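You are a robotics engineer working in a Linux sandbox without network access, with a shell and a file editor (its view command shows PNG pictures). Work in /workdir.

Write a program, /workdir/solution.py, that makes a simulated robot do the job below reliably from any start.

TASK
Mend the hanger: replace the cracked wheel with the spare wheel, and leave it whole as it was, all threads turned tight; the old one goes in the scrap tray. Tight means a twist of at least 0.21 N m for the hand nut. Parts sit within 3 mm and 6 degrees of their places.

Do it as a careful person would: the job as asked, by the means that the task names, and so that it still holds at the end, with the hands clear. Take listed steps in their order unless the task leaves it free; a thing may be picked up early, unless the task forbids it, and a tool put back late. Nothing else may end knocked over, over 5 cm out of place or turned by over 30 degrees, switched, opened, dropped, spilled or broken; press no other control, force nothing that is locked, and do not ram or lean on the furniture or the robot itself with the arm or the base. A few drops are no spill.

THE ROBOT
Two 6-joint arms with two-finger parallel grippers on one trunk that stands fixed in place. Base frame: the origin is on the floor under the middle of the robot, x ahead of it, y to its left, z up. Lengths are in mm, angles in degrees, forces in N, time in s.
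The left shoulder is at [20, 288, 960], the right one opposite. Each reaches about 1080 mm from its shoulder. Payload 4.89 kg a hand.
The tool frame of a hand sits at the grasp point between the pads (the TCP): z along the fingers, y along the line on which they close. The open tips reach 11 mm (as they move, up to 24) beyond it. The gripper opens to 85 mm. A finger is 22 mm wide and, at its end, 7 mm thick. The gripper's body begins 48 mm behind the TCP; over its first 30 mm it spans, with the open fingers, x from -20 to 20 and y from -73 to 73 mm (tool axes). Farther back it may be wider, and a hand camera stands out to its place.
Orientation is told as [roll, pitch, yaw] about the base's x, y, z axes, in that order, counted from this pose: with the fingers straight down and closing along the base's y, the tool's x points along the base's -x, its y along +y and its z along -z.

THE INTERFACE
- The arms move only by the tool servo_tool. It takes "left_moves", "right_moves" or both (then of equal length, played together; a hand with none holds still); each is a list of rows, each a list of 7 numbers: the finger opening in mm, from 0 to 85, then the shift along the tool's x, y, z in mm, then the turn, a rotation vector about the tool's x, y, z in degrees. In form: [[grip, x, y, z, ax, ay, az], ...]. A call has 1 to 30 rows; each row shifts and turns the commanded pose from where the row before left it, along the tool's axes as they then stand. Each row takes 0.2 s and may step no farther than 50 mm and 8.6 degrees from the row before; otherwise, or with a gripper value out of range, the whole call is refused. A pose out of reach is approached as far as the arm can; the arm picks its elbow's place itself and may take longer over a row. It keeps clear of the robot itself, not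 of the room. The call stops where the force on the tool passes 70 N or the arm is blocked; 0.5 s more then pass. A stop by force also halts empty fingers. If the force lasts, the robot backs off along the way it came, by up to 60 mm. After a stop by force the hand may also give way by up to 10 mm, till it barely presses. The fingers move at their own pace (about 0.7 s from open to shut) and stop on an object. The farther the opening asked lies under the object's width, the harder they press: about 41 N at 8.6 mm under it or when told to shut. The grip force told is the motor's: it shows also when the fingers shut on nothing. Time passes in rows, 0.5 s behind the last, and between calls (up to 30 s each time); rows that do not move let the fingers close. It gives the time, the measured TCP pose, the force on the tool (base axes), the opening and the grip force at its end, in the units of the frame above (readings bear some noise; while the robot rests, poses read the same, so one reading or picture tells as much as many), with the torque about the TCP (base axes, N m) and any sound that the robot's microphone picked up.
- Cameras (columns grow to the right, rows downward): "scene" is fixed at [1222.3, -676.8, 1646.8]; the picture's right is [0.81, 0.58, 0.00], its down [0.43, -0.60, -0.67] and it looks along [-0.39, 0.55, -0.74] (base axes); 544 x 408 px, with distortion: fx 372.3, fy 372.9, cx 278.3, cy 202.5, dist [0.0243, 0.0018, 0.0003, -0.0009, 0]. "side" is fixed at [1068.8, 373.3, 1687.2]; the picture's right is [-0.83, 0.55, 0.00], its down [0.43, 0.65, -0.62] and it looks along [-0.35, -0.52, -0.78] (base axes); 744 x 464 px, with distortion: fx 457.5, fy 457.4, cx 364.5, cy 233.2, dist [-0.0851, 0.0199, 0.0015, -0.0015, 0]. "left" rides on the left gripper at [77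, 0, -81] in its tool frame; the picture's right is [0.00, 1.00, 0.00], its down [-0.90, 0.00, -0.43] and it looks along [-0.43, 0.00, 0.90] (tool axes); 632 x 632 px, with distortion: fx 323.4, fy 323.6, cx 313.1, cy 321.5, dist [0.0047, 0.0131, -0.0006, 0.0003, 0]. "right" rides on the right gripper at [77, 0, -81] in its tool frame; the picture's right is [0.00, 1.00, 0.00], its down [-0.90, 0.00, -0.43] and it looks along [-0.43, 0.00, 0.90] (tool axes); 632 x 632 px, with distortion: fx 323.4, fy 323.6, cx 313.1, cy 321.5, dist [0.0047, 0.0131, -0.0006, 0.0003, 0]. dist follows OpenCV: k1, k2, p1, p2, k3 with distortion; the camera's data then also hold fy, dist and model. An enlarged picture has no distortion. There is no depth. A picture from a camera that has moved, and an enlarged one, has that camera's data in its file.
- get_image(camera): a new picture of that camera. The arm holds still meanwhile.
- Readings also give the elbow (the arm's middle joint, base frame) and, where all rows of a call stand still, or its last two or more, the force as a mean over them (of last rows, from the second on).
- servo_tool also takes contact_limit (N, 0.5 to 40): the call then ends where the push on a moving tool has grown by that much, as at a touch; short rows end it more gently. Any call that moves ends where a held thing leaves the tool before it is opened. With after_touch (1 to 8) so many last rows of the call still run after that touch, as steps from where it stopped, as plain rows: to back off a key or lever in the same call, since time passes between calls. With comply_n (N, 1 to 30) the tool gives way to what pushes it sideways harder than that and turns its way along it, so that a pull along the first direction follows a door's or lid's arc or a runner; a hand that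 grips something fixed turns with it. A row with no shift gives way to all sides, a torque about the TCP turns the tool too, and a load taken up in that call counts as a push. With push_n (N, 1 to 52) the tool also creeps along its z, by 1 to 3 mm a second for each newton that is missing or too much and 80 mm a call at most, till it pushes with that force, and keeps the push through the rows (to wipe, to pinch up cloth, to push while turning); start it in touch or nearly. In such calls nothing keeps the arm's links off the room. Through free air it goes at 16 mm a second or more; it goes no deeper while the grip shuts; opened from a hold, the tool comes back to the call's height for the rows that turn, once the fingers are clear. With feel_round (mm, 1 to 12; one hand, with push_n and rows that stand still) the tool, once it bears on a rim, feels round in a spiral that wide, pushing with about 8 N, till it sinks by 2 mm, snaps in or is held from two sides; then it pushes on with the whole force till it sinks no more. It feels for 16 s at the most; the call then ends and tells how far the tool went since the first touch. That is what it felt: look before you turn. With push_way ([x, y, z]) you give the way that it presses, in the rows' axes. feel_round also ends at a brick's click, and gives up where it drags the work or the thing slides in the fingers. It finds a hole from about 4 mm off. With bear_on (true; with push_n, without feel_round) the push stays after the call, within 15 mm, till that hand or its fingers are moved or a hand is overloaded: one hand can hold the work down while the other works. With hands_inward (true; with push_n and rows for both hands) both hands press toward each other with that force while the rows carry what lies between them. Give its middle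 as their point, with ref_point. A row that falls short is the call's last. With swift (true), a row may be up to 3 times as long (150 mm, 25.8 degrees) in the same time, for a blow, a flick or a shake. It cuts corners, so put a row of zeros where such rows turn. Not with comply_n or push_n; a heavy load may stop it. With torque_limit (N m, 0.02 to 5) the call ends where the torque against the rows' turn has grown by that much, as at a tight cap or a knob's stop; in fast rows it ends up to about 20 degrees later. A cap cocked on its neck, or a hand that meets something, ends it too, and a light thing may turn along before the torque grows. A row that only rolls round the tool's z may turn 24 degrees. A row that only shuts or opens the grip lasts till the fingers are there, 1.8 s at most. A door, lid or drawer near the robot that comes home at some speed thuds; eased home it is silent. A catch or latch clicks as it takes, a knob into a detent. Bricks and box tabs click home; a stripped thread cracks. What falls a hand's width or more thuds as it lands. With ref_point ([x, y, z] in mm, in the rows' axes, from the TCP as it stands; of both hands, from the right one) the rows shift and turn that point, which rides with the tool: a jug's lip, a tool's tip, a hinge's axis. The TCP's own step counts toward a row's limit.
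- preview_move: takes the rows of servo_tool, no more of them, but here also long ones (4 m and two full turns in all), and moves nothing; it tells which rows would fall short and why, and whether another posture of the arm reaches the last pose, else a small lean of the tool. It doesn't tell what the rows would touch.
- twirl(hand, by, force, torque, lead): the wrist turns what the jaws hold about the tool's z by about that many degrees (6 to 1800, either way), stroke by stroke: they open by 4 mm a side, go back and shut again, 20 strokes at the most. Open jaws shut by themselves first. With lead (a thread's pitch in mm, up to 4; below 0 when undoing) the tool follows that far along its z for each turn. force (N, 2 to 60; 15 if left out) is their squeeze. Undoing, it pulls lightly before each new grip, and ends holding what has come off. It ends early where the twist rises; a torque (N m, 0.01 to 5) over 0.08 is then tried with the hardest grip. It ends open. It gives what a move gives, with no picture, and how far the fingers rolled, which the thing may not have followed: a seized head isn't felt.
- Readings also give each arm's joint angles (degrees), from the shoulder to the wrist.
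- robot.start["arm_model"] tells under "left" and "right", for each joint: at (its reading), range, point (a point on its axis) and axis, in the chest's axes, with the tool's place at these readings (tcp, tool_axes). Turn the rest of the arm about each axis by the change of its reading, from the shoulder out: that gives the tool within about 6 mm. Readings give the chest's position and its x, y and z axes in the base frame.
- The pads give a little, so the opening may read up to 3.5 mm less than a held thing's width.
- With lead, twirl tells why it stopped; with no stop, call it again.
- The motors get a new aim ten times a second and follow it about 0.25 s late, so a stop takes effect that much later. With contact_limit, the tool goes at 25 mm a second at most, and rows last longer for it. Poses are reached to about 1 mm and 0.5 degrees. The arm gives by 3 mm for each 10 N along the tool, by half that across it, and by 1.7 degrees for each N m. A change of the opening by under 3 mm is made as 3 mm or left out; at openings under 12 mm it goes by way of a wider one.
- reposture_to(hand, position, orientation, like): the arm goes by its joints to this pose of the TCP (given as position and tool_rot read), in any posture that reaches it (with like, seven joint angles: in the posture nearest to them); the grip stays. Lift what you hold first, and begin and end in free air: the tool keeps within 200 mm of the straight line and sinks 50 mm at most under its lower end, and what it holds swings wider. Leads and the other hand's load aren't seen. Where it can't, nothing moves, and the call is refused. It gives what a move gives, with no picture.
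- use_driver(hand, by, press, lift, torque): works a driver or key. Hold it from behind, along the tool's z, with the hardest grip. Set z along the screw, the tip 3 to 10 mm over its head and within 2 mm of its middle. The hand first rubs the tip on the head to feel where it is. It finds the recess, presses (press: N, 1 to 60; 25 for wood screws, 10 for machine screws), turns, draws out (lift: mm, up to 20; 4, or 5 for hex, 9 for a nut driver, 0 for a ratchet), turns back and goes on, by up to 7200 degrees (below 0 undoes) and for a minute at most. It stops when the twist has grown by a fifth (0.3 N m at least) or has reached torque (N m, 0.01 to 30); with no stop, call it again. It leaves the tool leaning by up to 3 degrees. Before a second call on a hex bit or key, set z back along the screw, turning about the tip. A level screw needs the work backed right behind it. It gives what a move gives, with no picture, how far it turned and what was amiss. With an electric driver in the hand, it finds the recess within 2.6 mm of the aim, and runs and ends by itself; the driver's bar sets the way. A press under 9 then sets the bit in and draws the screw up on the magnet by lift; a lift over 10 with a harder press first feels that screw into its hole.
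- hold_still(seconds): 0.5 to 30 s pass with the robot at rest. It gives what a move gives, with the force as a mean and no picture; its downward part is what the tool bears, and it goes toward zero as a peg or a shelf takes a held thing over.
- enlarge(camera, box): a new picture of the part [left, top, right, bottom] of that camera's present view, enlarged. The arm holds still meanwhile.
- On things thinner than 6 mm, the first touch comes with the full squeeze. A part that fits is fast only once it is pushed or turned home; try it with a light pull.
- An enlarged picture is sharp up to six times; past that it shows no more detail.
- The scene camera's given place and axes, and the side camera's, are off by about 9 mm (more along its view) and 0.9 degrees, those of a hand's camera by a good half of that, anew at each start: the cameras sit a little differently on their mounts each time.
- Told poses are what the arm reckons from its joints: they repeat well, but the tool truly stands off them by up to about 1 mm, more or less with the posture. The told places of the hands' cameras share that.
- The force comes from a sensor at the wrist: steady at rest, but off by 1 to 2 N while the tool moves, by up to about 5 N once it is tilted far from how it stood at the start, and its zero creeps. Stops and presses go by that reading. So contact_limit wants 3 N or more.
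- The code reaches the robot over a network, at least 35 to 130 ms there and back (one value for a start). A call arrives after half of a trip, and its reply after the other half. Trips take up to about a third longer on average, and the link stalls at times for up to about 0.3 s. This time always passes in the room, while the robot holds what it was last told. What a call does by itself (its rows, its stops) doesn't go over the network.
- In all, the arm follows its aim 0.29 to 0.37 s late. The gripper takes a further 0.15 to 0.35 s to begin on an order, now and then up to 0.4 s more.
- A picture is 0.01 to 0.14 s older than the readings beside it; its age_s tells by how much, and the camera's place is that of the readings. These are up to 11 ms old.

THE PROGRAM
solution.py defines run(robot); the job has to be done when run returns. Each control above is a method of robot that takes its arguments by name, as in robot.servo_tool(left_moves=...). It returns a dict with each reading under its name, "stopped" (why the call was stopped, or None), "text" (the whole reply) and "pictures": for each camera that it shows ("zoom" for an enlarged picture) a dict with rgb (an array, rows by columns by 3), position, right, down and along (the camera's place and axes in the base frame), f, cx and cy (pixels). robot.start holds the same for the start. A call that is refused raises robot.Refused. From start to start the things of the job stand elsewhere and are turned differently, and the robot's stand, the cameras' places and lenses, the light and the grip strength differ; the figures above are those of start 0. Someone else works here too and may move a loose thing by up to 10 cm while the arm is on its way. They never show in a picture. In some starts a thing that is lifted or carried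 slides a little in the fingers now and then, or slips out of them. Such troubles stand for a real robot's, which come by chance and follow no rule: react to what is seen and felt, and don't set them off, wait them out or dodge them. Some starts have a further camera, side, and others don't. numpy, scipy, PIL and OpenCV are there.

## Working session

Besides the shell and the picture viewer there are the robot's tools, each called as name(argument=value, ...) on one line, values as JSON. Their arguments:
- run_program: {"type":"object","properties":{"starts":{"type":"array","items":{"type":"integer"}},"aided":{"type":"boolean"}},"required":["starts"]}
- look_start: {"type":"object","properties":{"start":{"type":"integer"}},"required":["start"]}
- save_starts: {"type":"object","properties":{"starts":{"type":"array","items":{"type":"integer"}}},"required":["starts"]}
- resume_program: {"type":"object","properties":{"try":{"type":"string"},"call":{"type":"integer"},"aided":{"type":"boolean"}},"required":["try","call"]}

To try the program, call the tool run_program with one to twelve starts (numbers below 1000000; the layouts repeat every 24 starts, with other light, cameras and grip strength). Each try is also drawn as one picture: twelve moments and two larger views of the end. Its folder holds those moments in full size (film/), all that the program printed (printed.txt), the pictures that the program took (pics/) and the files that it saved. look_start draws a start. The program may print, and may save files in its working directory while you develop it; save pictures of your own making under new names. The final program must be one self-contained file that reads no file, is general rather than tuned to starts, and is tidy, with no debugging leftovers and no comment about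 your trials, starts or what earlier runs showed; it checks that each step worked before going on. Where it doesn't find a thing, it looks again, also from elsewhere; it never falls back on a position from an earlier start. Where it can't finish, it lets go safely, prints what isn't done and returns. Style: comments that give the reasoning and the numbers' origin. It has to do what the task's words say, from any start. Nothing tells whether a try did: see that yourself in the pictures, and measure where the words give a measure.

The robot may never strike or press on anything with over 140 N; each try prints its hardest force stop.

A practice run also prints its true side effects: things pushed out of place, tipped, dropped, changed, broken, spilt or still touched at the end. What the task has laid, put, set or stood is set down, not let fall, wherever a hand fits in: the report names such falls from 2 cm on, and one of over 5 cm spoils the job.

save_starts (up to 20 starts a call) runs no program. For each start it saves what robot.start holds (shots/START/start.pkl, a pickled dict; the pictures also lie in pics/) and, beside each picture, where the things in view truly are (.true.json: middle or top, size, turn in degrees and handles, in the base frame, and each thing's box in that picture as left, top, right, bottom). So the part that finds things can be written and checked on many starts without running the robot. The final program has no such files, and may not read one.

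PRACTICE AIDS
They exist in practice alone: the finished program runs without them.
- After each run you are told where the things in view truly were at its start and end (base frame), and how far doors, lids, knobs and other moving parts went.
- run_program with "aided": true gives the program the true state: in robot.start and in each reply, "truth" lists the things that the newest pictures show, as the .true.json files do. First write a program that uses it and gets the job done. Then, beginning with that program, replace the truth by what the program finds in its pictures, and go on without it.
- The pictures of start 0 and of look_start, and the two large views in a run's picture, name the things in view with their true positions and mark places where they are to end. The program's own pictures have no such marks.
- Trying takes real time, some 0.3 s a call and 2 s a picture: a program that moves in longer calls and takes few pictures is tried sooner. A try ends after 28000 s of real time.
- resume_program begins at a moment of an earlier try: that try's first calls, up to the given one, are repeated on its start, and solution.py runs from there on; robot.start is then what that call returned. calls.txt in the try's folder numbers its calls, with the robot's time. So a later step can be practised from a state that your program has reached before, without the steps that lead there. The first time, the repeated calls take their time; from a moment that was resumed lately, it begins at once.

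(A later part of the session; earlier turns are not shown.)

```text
truly, at the end (base frame, mm): hanger frame middle [782.0, -70.0, 892.0], turned -94.0 degrees; spare wheel middle [866.0, -268.0, 869.0], turned -54.0 degrees; bronze bush middle [780.0, -238.0, 873.0], turned -90.0 degrees; black collar middle [766.0, 72.0, 864.0], turned -89.0 degrees; wheel middle [812.0, -118.0, 877.0], turned -94.0 degrees; bronze bush middle [812.0, -118.0, 881.0], turned -94.0 degrees; black collar middle [812.0, -118.0, 899.0], turned -94.0 degrees; side plate middle [872.0, -182.0, 864.0], turned 15.0 degrees; hand nut middle [759.0, 16.0, 868.0], turned 165.0 degrees; hand nut middle [765.0, -178.0, 868.0], turned -8.0 degrees; cracked wheel middle [819.0, -28.0, 877.0], turned -94.0 degrees; scrap tray top [883.0, 116.0, 864.0], turned -90.0 degrees; kitchen scale tare button middle [979.0, -105.0, 879.0], slid to -0.0 (shut 0.0, open 2.0); scrap tray middle [883.0, 116.0, 874.0], turned -90.0 degrees; kitchen scale middle [1065.0, -50.0, 869.0], turned -90.0 degrees; screw box middle [1007.0, 128.0, 903.0], turned -86.0 degrees
truly, parts that move: kitchen scale tare button slides from 0 (shut) to 2 (open) mm: -0 at the start, -0 to -0 on the way, -0 at the end; left started screw slides from 0 (shut) to 22 (open) mm: 0 at the start, 0 to 0 on the way, 0 at the end; middle started screw slides from 0 (shut) to 22 (open) mm: 0 at the start, 0 to 0 on the way, 0 at the end; left workbench drawer slides from 0 (shut) to 515 (open) mm: 0 at the start, 0 to 0 on the way, 0 at the end
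Stopped, since the hand didn't get where it was sent.
Not done: put the cracked wheel in the tray; fit the spare wheel; fit the bush; fit the collar; fit the side plate; set a nut on its stud; run the nut down; set a nut on its stud; run the nut down; tighten the nuts; check the work
[(433.0, "the hand didn't get where it was sent"), (440.5, "the hand didn't get where it was sent"), (448.1, "the hand didn't get where it was sent"), (455.5, "the hand didn't get where it was sent"), (463.2, "the hand didn't get where it was sent"), (470.5, "the hand didn't get where it was sent"), (477.9, "the hand didn't get where it was sent")]

start 52: the program ran to its end; ended at 685 s after 340 calls; force stops 0; side effects: none; picture: runs/015_start52/film.png
truly, at the start (base frame, mm): hanger frame middle [779.0, -133.0, 892.0], turned -81.0 degrees; spare wheel middle [776.0, 33.0, 869.0], turned 11.0 degrees; bronze bush middle [805.0, -84.0, 881.0], turned -81.0 degrees; black collar middle [805.0, -84.0, 899.0], turned -81.0 degrees; wheel middle [819.0, -173.0, 877.0], turned -81.0 degrees; bronze bush middle [819.0, -173.0, 881.0], turned -81.0 degrees; black collar middle [819.0, -173.0, 899.0], turned -81.0 degrees; side plate middle [812.0, -128.0, 907.0], turned -81.0 degrees; hand nut middle [805.0, -84.0, 920.0], turned -81.0 degrees; hand nut middle [819.0, -173.0, 920.0], turned -81.0 degrees; cracked wheel middle [805.0, -84.0, 877.0], turned -81.0 degrees; scrap tray top [809.0, 172.0, 864.0], turned -89.0 degrees; door hanger leaflet middle [815.0, -512.0, 993.0], turned -91.0 degrees
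truly, at the end (base frame, mm): hanger frame middle [777.0, -131.0, 892.0], turned -83.0 degrees; spare wheel middle [804.0, -82.0, 877.0], turned 7.0 degrees; bronze bush middle [804.0, -82.0, 881.0], turned -73.0 degrees; black collar middle [805.0, -82.0, 899.0], turned -81.0 degrees; wheel middle [815.0, -172.0, 877.0], turned -81.0 degrees; bronze bush middle [815.0, -172.0, 881.0], turned -84.0 degrees; black collar middle [815.0, -172.0, 899.0], turned -84.0 degrees; side plate middle [863.0, -169.0, 864.0], turned -98.0 degrees; hand nut middle [752.0, -206.0, 868.0], turned 67.0 degrees; hand nut middle [803.0, -248.0, 868.0], turned 65.0 degrees; cracked wheel middle [808.0, 170.0, 873.0], turned 154.0 degrees; scrap tray top [809.0, 172.0, 864.0], turned -89.0 degrees; left started screw middle [995.0, -220.0, 917.0], slid to 0.0 (shut 0.0, open 22.0); middle started screw middle [995.0, -290.0, 917.0], slid to 0.0 (shut 0.0, open 22.0); kitchen scale tare button middle [979.0, -55.0, 879.0], slid to -0.0 (shut 0.0, open 2.0); kitchen scale middle [1065.0, 0.0, 869.0], turned -90.0 degrees
truly, parts that move: left started screw slides from 0 (shut) to 22 (open) mm: 0 at the start, 0 to 0 on the way, 0 at the end; kitchen scale tare button slides from 0 (shut) to 2 (open) mm: -0 at the start, -0 to -0 on the way, -0 at the end; middle started screw slides from 0 (shut) to 22 (open) mm: 0 at the start, 0 to 0 on the way, 0 at the end; right started screw slides from 0 (shut) to 22 (open) mm: 0 at the start, 0 to 0 on the way, 0 at the end; left workbench drawer slides from 0 (shut) to 515 (open) mm: 0 at the start, 0 to 0 on the way, 0 at the end; driver chuck turns from 0 (shut) to 360 (open) degrees: 0 at the start, 0 to 0 on the way, 0 at the end
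Stopped, since the hand can't get at the side plate.
Not done: fit the side plate; set a nut on its stud; run the nut down; set a nut on its stud; run the nut down; tighten the nuts; check the work
[(431.8, 'stopped in row 5 (right hand): the held thing left the tool; the comma'), (630.1, 'stopped in row 5 (right hand): the held thing left the tool; the comma'), (661.2, "the hand can't get at the side plate"), (667.7, "the hand can't get at the side plate"), (671.4, "the hand can't get at the side plate"), (675.1, "the hand can't get at the side plate"), (678.8, "the hand can't get at the side plate"), (682.6, "the hand can't get at the side plate")]

start 53: the program ran to its end; ended at 2234 s after 1737 calls; force stops 0; side effects: none; picture: runs/015_start53/film.png
truly, at the start (base frame, mm): hanger frame middle [681.0, -176.0, 892.0], turned -77.0 degrees; spare wheel middle [799.0, -12.0, 869.0], turned -137.0 degrees; bronze bush middle [703.0, -124.0, 881.0], turned -77.0 degrees; black collar middle [703.0, -124.0, 899.0], turned -77.0 degrees; wheel middle [724.0, -212.0, 877.0], turned -77.0 degrees; bronze bush middle [724.0, -212.0, 881.0], turned -77.0 degrees; black collar middle [724.0, -212.0, 899.0], turned -77.0 degrees; side plate middle [714.0, -168.0, 907.0], turned -77.0 degrees; hand nut middle [703.0, -124.0, 920.0], turned -77.0 degrees; hand nut middle [724.0, -212.0, 920.0], turned -77.0 degrees; cracked wheel middle [703.0, -124.0, 877.0], turned -77.0 degrees; scrap tray top [688.0, 157.0, 864.0], turned -86.0 degrees; door hanger leaflet middle [713.0, -520.0, 993.0], turned -88.0 degrees; scrap tray middle [688.0, 157.0, 874.0], turned -86.0 degrees; right started screw middle [895.0, -360.0, 917.0], slid to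 0.0 (shut 0.0, open 22.0); middle started screw middle [895.0, -290.0, 917.0], slid to 0.0 (shut 0.0, open 22.0)
truly, at the end (base frame, mm): hanger frame middle [699.0, -214.0, 892.0], turned -131.0 degrees; spare wheel middle [754.0, -202.0, 877.0], turned 130.0 degrees; bronze bush middle [754.0, -202.0, 881.0], turned -132.0 degrees; black collar middle [753.0, -202.0, 899.0], turned -143.0 degrees; wheel middle [695.0, -270.0, 877.0], turned -131.0 degrees; bronze bush middle [695.0, -270.0, 881.0], turned -131.0 degrees; black collar middle [696.0, -270.0, 899.0], turned -130.0 degrees; side plate middle [724.0, -236.0, 907.0], turned -130.0 degrees; hand nut middle [754.0, -201.0, 920.0], turned -48.0 degrees; hand nut middle [695.0, -270.0, 920.0], turned -92.0 degrees; cracked wheel middle [686.0, 158.0, 873.0], turned -76.0 degrees; scrap tray top [688.0, 157.0, 864.0], turned -86.0 degrees; left started screw middle [895.0, -220.0, 917.0], slid to 0.0 (shut 0.0, open 22.0); kitchen scale tare button middle [879.0, -55.0, 879.0], slid to -0.0 (shut 0.0, open 2.0); middle started screw middle [895.0, -290.0, 917.0], slid to 0.0 (shut 0.0, open 22.0); right started screw middle [895.0, -360.0, 917.0], slid to 0.0 (shut 0.0, open 22.0)
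truly, parts that move: right started screw slides from 0 (shut) to 22 (open) mm: 0 at the start, 0 to 0 on the way, 0 at the end; middle started screw slides from 0 (shut) to 22 (open) mm: 0 at the start, 0 to 0 on the way, 0 at the end; driver chuck turns from 0 (shut) to 360 (open) degrees: 0 at the start, 0 to 0 on the way, 0 at the end; left started screw slides from 0 (shut) to 22 (open) mm: 0 at the start, 0 to 0 on the way, 0 at the end; kitchen scale tare button slides from 0 (shut) to 2 (open) mm: -0 at the start, -0 to -0 on the way, -0 at the end; left workbench drawer slides from 0 (shut) to 515 (open) mm: 0 at the start, 0 to 0 on the way, 0 at the end
Stopped, since the fingers missed the nut.
Not done: tighten the nuts; check the work
[(39.6, "the fingers didn't find the hanger where it was seen"), (1113.3, 'the fingers missed the nut'), (1302.7, 'the fingers missed the nut'), (1548.9, 'the fingers missed the nut'), (1718.4, 'stopped in row 3 (right hand): the held thing left the tool; the comma'), (1852.5, 'stopped in row 3 (right hand): the held thing left the tool; the comma'), (2078.6, 'stopped in row 4 (right hand): the held thing left the tool; the comma'), (2230.6, 'the fingers missed the nut')]

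start 59: the program ran to its end; ended at 524 s after 240 calls; force stops 0; side effects: none; picture: runs/015_start59/film.png
truly, at the start (base frame, mm): hanger frame middle [838.0, -98.0, 892.0], turned -82.0 degrees; spare wheel middle [765.0, 111.0, 869.0], turned -93.0 degrees; bronze bush middle [864.0, -48.0, 881.0], turned -82.0 degrees; black collar middle [864.0, -48.0, 899.0], turned -82.0 degrees; wheel middle [877.0, -137.0, 877.0], turned -82.0 degrees; bronze bush middle [877.0, -137.0, 881.0], turned -82.0 degrees; black collar middle [877.0, -137.0, 899.0], turned -82.0 degrees; side plate middle [871.0, -93.0, 907.0], turned -82.0 degrees; hand nut middle [864.0, -48.0, 920.0], turned -82.0 degrees; hand nut middle [877.0, -137.0, 920.0], turned -82.0 degrees; cracked wheel middle [864.0, -48.0, 877.0], turned -82.0 degrees; scrap tray top [888.0, 112.0, 864.0], turned -100.0 degrees; door hanger leaflet middle [873.0, -436.0, 993.0], turned -93.0 degrees
truly, at the end (base frame, mm): hanger frame middle [839.0, -98.0, 892.0], turned -81.0 degrees; spare wheel middle [765.0, 111.0, 869.0], turned -93.0 degrees; bronze bush middle [755.0, -208.0, 873.0], turned -100.0 degrees; black collar middle [755.0, 44.0, 864.0], turned -100.0 degrees; wheel middle [879.0, -137.0, 877.0], turned -81.0 degrees; bronze bush middle [879.0, -137.0, 881.0], turned -81.0 degrees; black collar middle [879.0, -137.0, 899.0], turned -81.0 degrees; side plate middle [784.0, -10.0, 864.0], turned -120.0 degrees; hand nut middle [790.0, -171.0, 868.0], turned 175.0 degrees; hand nut middle [754.0, -129.0, 868.0], turned 115.0 degrees; cracked wheel middle [886.0, 103.0, 873.0], turned 180.0 degrees; scrap tray top [887.0, 112.0, 864.0], turned -100.0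 degrees; scrap tray middle [887.0, 112.0, 874.0], turned -100.0 degrees; kitchen scale tare button middle [1029.0, -5.0, 879.0], slid to -0.0 (shut 0.0, open 2.0); screw box middle [1057.0, 228.0, 903.0], turned -86.0 degrees; kitchen scale middle [1115.0, 50.0, 869.0], turned -90.0 degrees
truly, parts that move: left started screw slides from 0 (shut) to 22 (open) mm: 0 at the start, 0 to 0 on the way, 0 at the end; kitchen scale tare button slides from 0 (shut) to 2 (open) mm: -0 at the start, -0 to -0 on the way, -0 at the end; middle started screw slides from 0 (shut) to 22 (open) mm: 0 at the start, 0 to 0 on the way, 0 at the end; right started screw slides from 0 (shut) to 22 (open) mm: 0 at the start, 0 to 0 on the way, 0 at the end; left workbench drawer slides from 0 (shut) to 515 (open) mm: 0 at the start, 0 to 0 on the way, 0 at the end
Stopped, since there is no room to put the cracked wheel down.
Not done: put the cracked wheel in the tray; fit the spare wheel; fit the bush; fit the collar; fit the side plate; set a nut on its stud; run the nut down; set a nut on its stud; run the nut down; tighten the nuts; check the work
[(500.0, 'the scrap tray is nowhere to be seen'), (501.7, 'there is no room to put the cracked wheel down'), (503.7, 'there is no room to put the cracked wheel down'), (505.8, 'there is no room to put the cracked wheel down'), (507.7, 'there is no room to put the cracked wheel down'), (509.7, 'there is no room to put the cracked wheel down'), (512.0, 'there is no room to put the cracked wheel down')]

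start 61: the program ran to its end; ended at 457 s after 245 calls; force stops 0; side effects: none; picture: runs/015_start61/film.png
truly, at the start (base frame, mm): hanger frame middle [784.0, -75.0, 892.0], turned -85.0 degrees; spare wheel middle [755.0, 57.0, 869.0], turned 19.0 degrees; bronze bush middle [814.0, -27.0, 881.0], turned -85.0 degrees; wheel middle [822.0, -117.0, 877.0], turned -85.0 degrees; bronze bush middle [822.0, -117.0, 881.0], turned -85.0 degrees; black collar middle [822.0, -117.0, 899.0], turned -85.0 degrees; side plate middle [818.0, -72.0, 907.0], turned -85.0 degrees; hand nut middle [814.0, -27.0, 920.0], turned -85.0 degrees; hand nut middle [822.0, -117.0, 920.0], turned -85.0 degrees; cracked wheel middle [814.0, -27.0, 877.0], turned -85.0 degrees; scrap tray top [734.0, 234.0, 864.0], turned -84.0 degrees; door hanger leaflet middle [764.0, -437.0, 993.0], turned -86.0 degrees; scrap tray middle [734.0, 234.0, 874.0], turned -84.0 degrees; driver chuck middle [987.0, -388.0, 1050.0], turned to 0.0 degrees (shut 0.0, open 360.0)
truly, at the end (base frame, mm): hanger frame middle [785.0, -75.0, 892.0], turned -85.0 degrees; spare wheel middle [755.0, 57.0, 869.0], turned 19.0 degrees; bronze bush middle [687.0, 89.0, 873.0], turned -80.0 degrees; black collar middle [686.0, 29.0, 864.0], turned -81.0 degrees; wheel middle [822.0, -117.0, 877.0], turned -85.0 degrees; bronze bush middle [822.0, -117.0, 881.0], turned -85.0 degrees; black collar middle [822.0, -117.0, 899.0], turned -85.0 degrees; side plate middle [698.0, -137.0, 864.0], turned -75.0 degrees; hand nut middle [725.0, -15.0, 868.0], turned 175.0 degrees; hand nut middle [770.0, -170.0, 868.0], turned -7.0 degrees; cracked wheel middle [814.0, -27.0, 877.0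], turned -85.0 degrees; scrap tray top [734.0, 234.0, 864.0], turned -84.0 degrees; kitchen scale tare button middle [929.0, 45.0, 879.0], slid to -0.0 (shut 0.0, open 2.0); left started screw middle [945.0, -120.0, 917.0], slid to 0.0 (shut 0.0, open 22.0); kitchen scale middle [1015.0, 100.0, 869.0], turned -90.0 degrees; left workbench drawer middle [929.0, 13.0, 720.0], slid to 0.0 (shut 0.0, open 515.0)
truly, parts that move: driver chuck turns from 0 (shut) to 360 (open) degrees: 0 at the start, 0 to 0 on the way, 0 at the end; middle started screw slides from 0 (shut) to 22 (open) mm: 0 at the start, 0 to 0 on the way, 0 at the end; left started screw slides from 0 (shut) to 22 (open) mm: 0 at the start, 0 to 0 on the way, 0 at the end; kitchen scale tare button slides from 0 (shut) to 2 (open) mm: -0 at the start, -0 to -0 on the way, -0 at the end; right started screw slides from 0 (shut) to 22 (open) mm: 0 at the start, 0 to 0 on the way, 0 at the end; left workbench drawer slides from 0 (shut) to 515 (open) mm: 0 at the start, 0 to 0 on the way, 0 at the end
Stopped, since the hand didn't get where it was sent.
Not done: put the cracked wheel in the tray; fit the spare wheel; fit the bush; fit the collar; fit the side plate; set a nut on its stud; run the nut down; set a nut on its stud; run the nut down; tighten the nuts; check the work
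[(414.6, "the hand didn't get where it was sent"), (421.2, "the hand didn't get where it was sent"), (427.6, "the hand didn't get where it was sent"), (434.6, "the hand didn't get where it was sent"), (441.3, "the hand didn't get where it was sent"), (448.0, "the hand didn't get where it was sent"), (454.5, "the hand didn't get where it was sent")]

start 64: the program ran to its end; ended at 2415 s after 1922 calls; force stops 0; side effects: none; picture: runs/015_start64/film.png
truly, at the start (base frame, mm): hanger frame middle [822.0, -77.0, 892.0], turned -83.0 degrees; spare wheel middle [877.0, -210.0, 869.0], turned 164.0 degrees; bronze bush middle [850.0, -28.0, 881.0], turned -83.0 degrees; black collar middle [850.0, -28.0, 899.0], turned -83.0 degrees; wheel middle [861.0, -117.0, 877.0], turned -83.0 degrees; bronze bush middle [861.0, -117.0, 881.0], turned -83.0 degrees; black collar middle [861.0, -117.0, 899.0], turned -83.0 degrees; side plate middle [855.0, -73.0, 907.0], turned -83.0 degrees; hand nut middle [850.0, -28.0, 920.0], turned -83.0 degrees; hand nut middle [861.0, -117.0, 920.0], turned -83.0 degrees; cracked wheel middle [850.0, -28.0, 877.0], turned -83.0 degrees; scrap tray top [862.0, 175.0, 864.0], turned 117.0 degrees; scrap tray middle [862.0, 175.0, 874.0], turned 117.0 degrees; door hanger leaflet middle [812.0, -480.0, 993.0], turned -90.0 degrees
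truly, at the end (base frame, mm): hanger frame middle [833.0, -94.0, 892.0], turned -109.0 degrees; spare wheel middle [879.0, -62.0, 877.0], turned 146.0 degrees; bronze bush middle [879.0, -62.0, 881.0], turned -110.0 degrees; wheel middle [849.0, -147.0, 877.0], turned -110.0 degrees; bronze bush middle [849.0, -147.0, 881.0], turned -108.0 degrees; side plate middle [865.0, -105.0, 907.0], turned -109.0 degrees; hand nut middle [879.0, -62.0, 920.0], turned 11.0 degrees; hand nut middle [850.0, -147.0, 920.0], turned -170.0 degrees; cracked wheel middle [861.0, 176.0, 873.0], turned -4.0 degrees; scrap tray top [862.0, 175.0, 864.0], turned 117.0 degrees; left started screw middle [995.0, -170.0, 917.0], slid to 0.0 (shut 0.0, open 22.0); kitchen scale tare button middle [979.0, -5.0, 879.0], slid to -0.0 (shut 0.0, open 2.0); kitchen scale middle [1065.0, 50.0, 869.0], turned -90.0 degrees; left workbench drawer middle [979.0, -37.0, 720.0], slid to 0.0 (shut 0.0, open 515.0); scrap tray middle [862.0, 175.0, 874.0], turned 117.0 degrees; steel parts dish middle [1150.0, -180.0, 882.0], turned -90.0 degrees
truly, parts that move: left started screw slides from 0 (shut) to 22 (open) mm: 0 at the start, 0 to 0 on the way, 0 at the end; kitchen scale tare button slides from 0 (shut) to 2 (open) mm: -0 at the start, -0 to -0 on the way, -0 at the end; middle started screw slides from 0 (shut) to 22 (open) mm: 0 at the start, 0 to 0 on the way, 0 at the end; right started screw slides from 0 (shut) to 22 (open) mm: 0 at the start, 0 to 0 on the way, 0 at the end; left workbench drawer slides from 0 (shut) to 515 (open) mm: 0 at the start, 0 to 0 on the way, 0 at the end; driver chuck turns from 0 (shut) to 360 (open) degrees: 0 at the start, 0 to 0 on the way, 0 at the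 end
Stopped, since there is no room to turn a nut.
Not done: tighten the nuts; check the work
[(472.4, "the hand didn't get where it was sent"), (590.2, 'stopped in row 7 (right hand): the held thing left the tool; the comma'), (1572.3, 'the fingers missed the nut'), (2281.4, 'the fingers missed the nut'), (2312.5, 'there is no room to turn a nut'), (2337.0, 'there is no room to turn a nut'), (2362.0, 'there is no room to turn a nut'), (2385.6, 'there is no room to turn a nut'), (2412.3, 'there is no room to turn a nut')]

start 66: the program ran to its end; ended at 547 s after 281 calls; force stops 0; side effects: none; picture: runs/015_start66/film.png
truly, at the start (base frame, mm): hanger frame middle [690.0, -120.0, 892.0], turned -93.0 degrees; spare wheel middle [627.0, 43.0, 869.0], turned 74.0 degrees; bronze bush middle [726.0, -76.0, 881.0], turned -93.0 degrees; black collar middle [726.0, -76.0, 899.0], turned -93.0 degrees; wheel middle [721.0, -166.0, 877.0], turned -93.0 degrees; bronze bush middle [721.0, -166.0, 881.0], turned -93.0 degrees; black collar middle [721.0, -166.0, 899.0], turned -93.0 degrees; side plate middle [723.0, -121.0, 907.0], turned -93.0 degrees; hand nut middle [726.0, -76.0, 920.0], turned -93.0 degrees; hand nut middle [721.0, -166.0, 920.0], turned -93.0 degrees; cracked wheel middle [726.0, -76.0, 877.0], turned -93.0 degrees; scrap tray top [773.0, 70.0, 864.0], turned -19.0 degrees; door hanger leaflet middle [714.0, -479.0, 993.0], turned -94.0 degrees; driver chuck middle [937.0, -438.0, 1050.0], turned to 0.0 degrees (shut 0.0, open 360.0); right started screw middle [895.0, -310.0, 917.0], slid to 0.0 (shut 0.0, open 22.0); thick screw middle [865.0, -440.0, 863.0], turned -70.0 degrees
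truly, at the end (base frame, mm): hanger frame middle [689.0, -120.0, 892.0], turned -92.0 degrees; spare wheel middle [724.0, -77.0, 877.0], turned 70.0 degrees; bronze bush middle [834.0, -144.0, 872.0], turned -63.0 degrees; black collar middle [778.0, -29.0, 864.0], turned -49.0 degrees; wheel middle [721.0, -167.0, 877.0], turned -92.0 degrees; bronze bush middle [721.0, -167.0, 881.0], turned -92.0 degrees; black collar middle [721.0, -167.0, 899.0], turned -92.0 degrees; side plate middle [654.0, -31.0, 864.0], turned -135.0 degrees; hand nut middle [648.0, -185.0, 868.0], turned -178.0 degrees; hand nut middle [678.0, 98.0, 868.0], turned 73.0 degrees; cracked wheel middle [773.0, 71.0, 873.0], turned -98.0 degrees; scrap tray top [773.0, 70.0, 864.0], turned -19.0 degrees; left started screw middle [895.0, -170.0, 917.0], slid to 0.0 (shut 0.0, open 22.0); middle started screw middle [895.0, -240.0, 917.0], slid to 0.0 (shut 0.0, open 22.0); kitchen scale tare button middle [879.0, -5.0, 879.0], slid to -0.0 (shut 0.0, open 2.0); right started screw middle [895.0, -310.0, 917.0], slid to 0.0 (shut 0.0, open 22.0)
truly, parts that move: driver chuck turns from 0 (shut) to 360 (open) degrees: 0 at the start, 0 to 0 on the way, 0 at the end; right started screw slides from 0 (shut) to 22 (open) mm: 0 at the start, 0 to 0 on the way, 0 at the end; middle started screw slides from 0 (shut) to 22 (open) mm: 0 at the start, 0 to 0 on the way, 0 at the end; left started screw slides from 0 (shut) to 22 (open) mm: 0 at the start, 0 to 0 on the way, 0 at the end; kitchen scale tare button slides from 0 (shut) to 2 (open) mm: -0 at the start, -0 to -0 on the way, -0 at the end; left workbench drawer slides from 0 (shut) to 515 (open) mm: 0 at the start, 0 to 0 on the way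, 0 at the end
Stopped, since the hand can't get at the bush.
Not done: fit the bush; fit the collar; fit the side plate; set a nut on its stud; run the nut down; set a nut on its stud; run the nut down; tighten the nuts; check the work
[(476.9, 'the fingers missed the bush'), (515.6, "the hand can't get at the bush"), (525.9, "the hand can't get at the bush"), (530.2, "the hand can't get at the bush"), (534.8, "the hand can't get at the bush"), (539.5, "the hand can't get at the bush"), (543.8, "the hand can't get at the bush")]

start 70: the program ran to its end; ended at 2495 s after 1941 calls; force stops 0; side effects: none; picture: runs/015_start70/film.png
truly, at the start (base frame, mm): hanger frame middle [688.0, -111.0, 892.0], turned -93.0 degrees; spare wheel middle [630.0, 19.0, 869.0], turned 10.0 degrees; bronze bush middle [724.0, -68.0, 881.0], turned -93.0 degrees; black collar middle [724.0, -68.0, 899.0], turned -93.0 degrees; wheel middle [719.0, -158.0, 877.0], turned -93.0 degrees; bronze bush middle [719.0, -158.0, 881.0], turned -93.0 degrees; black collar middle [719.0, -158.0, 899.0], turned -93.0 degrees; side plate middle [722.0, -113.0, 907.0], turned -93.0 degrees; hand nut middle [724.0, -68.0, 920.0], turned -93.0 degrees; hand nut middle [719.0, -158.0, 920.0], turned -93.0 degrees; cracked wheel middle [724.0, -68.0, 877.0], turned -93.0 degrees; scrap tray top [722.0, 202.0, 864.0], turned -79.0 degrees; scrap tray middle [722.0, 202.0, 874.0], turned -79.0 degrees; door hanger leaflet middle [669.0, -461.0, 993.0], turned -94.0 degrees; screw box middle [857.0, 229.0, 903.0], turned -86.0 degrees; kitchen scale tare button middle [829.0, -5.0, 879.0], slid to -0.0 (shut 0.0, open 2.0)
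truly, at the end (base frame, mm): hanger frame middle [684.0, -146.0, 892.0], turned -137.0 degrees; spare wheel middle [740.0, -140.0, 877.0], turned -39.0 degrees; bronze bush middle [739.0, -140.0, 881.0], turned 142.0 degrees; black collar middle [739.0, -140.0, 899.0], turned -126.0 degrees; wheel middle [674.0, -201.0, 877.0], turned -138.0 degrees; bronze bush middle [674.0, -201.0, 881.0], turned -138.0 degrees; black collar middle [674.0, -201.0, 899.0], turned -137.0 degrees; side plate middle [707.0, -171.0, 907.0], turned -137.0 degrees; hand nut middle [740.0, -140.0, 920.0], turned 92.0 degrees; hand nut middle [674.0, -201.0, 920.0], turned -135.0 degrees; cracked wheel middle [722.0, 202.0, 873.0], turned -168.0 degrees; scrap tray top [722.0, 202.0, 864.0], turned -79.0 degrees; left started screw middle [845.0, -170.0, 917.0], slid to 0.0 (shut 0.0, open 22.0); kitchen scale tare button middle [829.0, -5.0, 879.0], slid to -0.0 (shut 0.0, open 2.0); middle started screw middle [845.0, -240.0, 917.0], slid to 0.0 (shut 0.0, open 22.0); kitchen scale middle [915.0, 50.0, 869.0], turned -90.0 degrees
truly, parts that move: kitchen scale tare button slides from 0 (shut) to 2 (open) mm: -0 at the start, -0 to -0 on the way, -0 at the end; middle started screw slides from 0 (shut) to 22 (open) mm: 0 at the start, 0 to 0 on the way, 0 at the end; driver chuck turns from 0 (shut) to 360 (open) degrees: 0 at the start, 0 to 0 on the way, 0 at the end; left started screw slides from 0 (shut) to 22 (open) mm: 0 at the start, 0 to 0 on the way, 0 at the end; right started screw slides from 0 (shut) to 22 (open) mm: 0 at the start, 0 to 0 on the way, 0 at the end; left workbench drawer slides from 0 (shut) to 515 (open) mm: 0 at the start, 0 to 0 on the way, 0 at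 the end; driver trigger slides from 0 (shut) to 7 (open) mm: -0 at the start, -0 to -0 on the way, -0 at the end
Stopped, since stopped in row 5 (right hand): the held thing left the tool; the commanded pose is now the measured one.
Not done: tighten the nuts; check the work
[(451.4, 'the scrap tray is nowhere to be seen'), (587.6, 'the fingers missed the bush'), (624.5, "the hand can't get at the bush"), (1161.6, 'the fingers missed the nut'), (1197.3, 'the hanger has been moved'), (1598.6, 'stopped in row 5 (right hand): the held thing left the tool; the comma'), (1845.3, 'stopped in row 5 (right hand): the held thing left the tool; the comma'), (2276.1, 'the fingers missed the nut'), (2312.4, 'the hanger has been moved'), (2491.9, 'stopped in row 5 (right hand): the held thing left the tool; the comma')]

start 71: the program ran to its end; ended at 1797 s after 710 calls; force stops 0; side effects: none; picture: runs/015_start71/film.png
truly, at the start (base frame, mm): hanger frame middle [825.0, -176.0, 892.0], turned -71.0 degrees; spare wheel middle [875.0, 70.0, 869.0], turned 53.0 degrees; bronze bush middle [842.0, -122.0, 881.0], turned -71.0 degrees; black collar middle [842.0, -122.0, 899.0], turned -71.0 degrees; wheel middle [872.0, -207.0, 877.0], turned -71.0 degrees; bronze bush middle [872.0, -207.0, 881.0], turned -71.0 degrees; black collar middle [872.0, -207.0, 899.0], turned -71.0 degrees; side plate middle [857.0, -165.0, 907.0], turned -71.0 degrees; hand nut middle [842.0, -122.0, 920.0], turned -71.0 degrees; hand nut middle [872.0, -207.0, 920.0], turned -71.0 degrees; cracked wheel middle [842.0, -122.0, 877.0], turned -71.0 degrees; scrap tray top [764.0, 31.0, 864.0], turned -88.0 degrees; scrap tray middle [764.0, 31.0, 874.0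], turned -88.0 degrees
truly, at the end (base frame, mm): hanger frame middle [826.0, -176.0, 892.0], turned -69.0 degrees; spare wheel middle [875.0, 70.0, 869.0], turned 53.0 degrees; bronze bush middle [725.0, -270.0, 873.0], turned -80.0 degrees; black collar middle [728.0, -59.0, 864.0], turned -70.0 degrees; wheel middle [873.0, -206.0, 877.0], turned -69.0 degrees; bronze bush middle [873.0, -206.0, 881.0], turned -69.0 degrees; black collar middle [873.0, -206.0, 899.0], turned -69.0 degrees; side plate middle [757.0, -111.0, 864.0], turned -120.0 degrees; hand nut middle [740.0, -225.0, 868.0], turned 39.0 degrees; hand nut middle [838.0, -53.0, 868.0], turned 98.0 degrees; cracked wheel middle [764.0, 30.0, 873.0], turned -68.0 degrees; scrap tray top [764.0, 31.0, 864.0], turned -88.0 degrees; scrap tray middle [764.0, 31.0, 874.0], turned -88.0 degrees; kitchen scale tare button middle [979.0, -55.0, 879.0], slid to -0.0 (shut 0.0, open 2.0); screw box middle [1007.0, 179.0, 903.0], turned -86.0 degrees; kitchen scale middle [1065.0, 0.0, 869.0], turned -90.0 degrees
truly, parts that move: left started screw slides from 0 (shut) to 22 (open) mm: 0 at the start, 0 to 0 on the way, 0 at the end; middle started screw slides from 0 (shut) to 22 (open) mm: 0 at the start, 0 to 0 on the way, 0 at the end; kitchen scale tare button slides from 0 (shut) to 2 (open) mm: -0 at the start, -0 to -0 on the way, -0 at the end; right started screw slides from 0 (shut) to 22 (open) mm: 0 at the start, 0 to 0 on the way, 0 at the end; left workbench drawer slides from 0 (shut) to 515 (open) mm: 0 at the start, 0 to 0 on the way, 0 at the end
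Stopped, since the spare wheel doesn't stay in one place.
Not done: fit the spare wheel; fit the bush; fit the collar; fit the side plate; set a nut on its stud; run the nut down; set a nut on its stud; run the nut down; tighten the nuts; check the work
[(634.6, "the spare wheel doesn't stay in one place"), (833.2, "the spare wheel doesn't stay in one place"), (1024.6, "the spare wheel doesn't stay in one place"), (1216.1, "the spare wheel doesn't stay in one place"), (1407.1, "the spare wheel doesn't stay in one place"), (1597.3, "the spare wheel doesn't stay in one place"), (1787.6, "the spare wheel doesn't stay in one place")]
```

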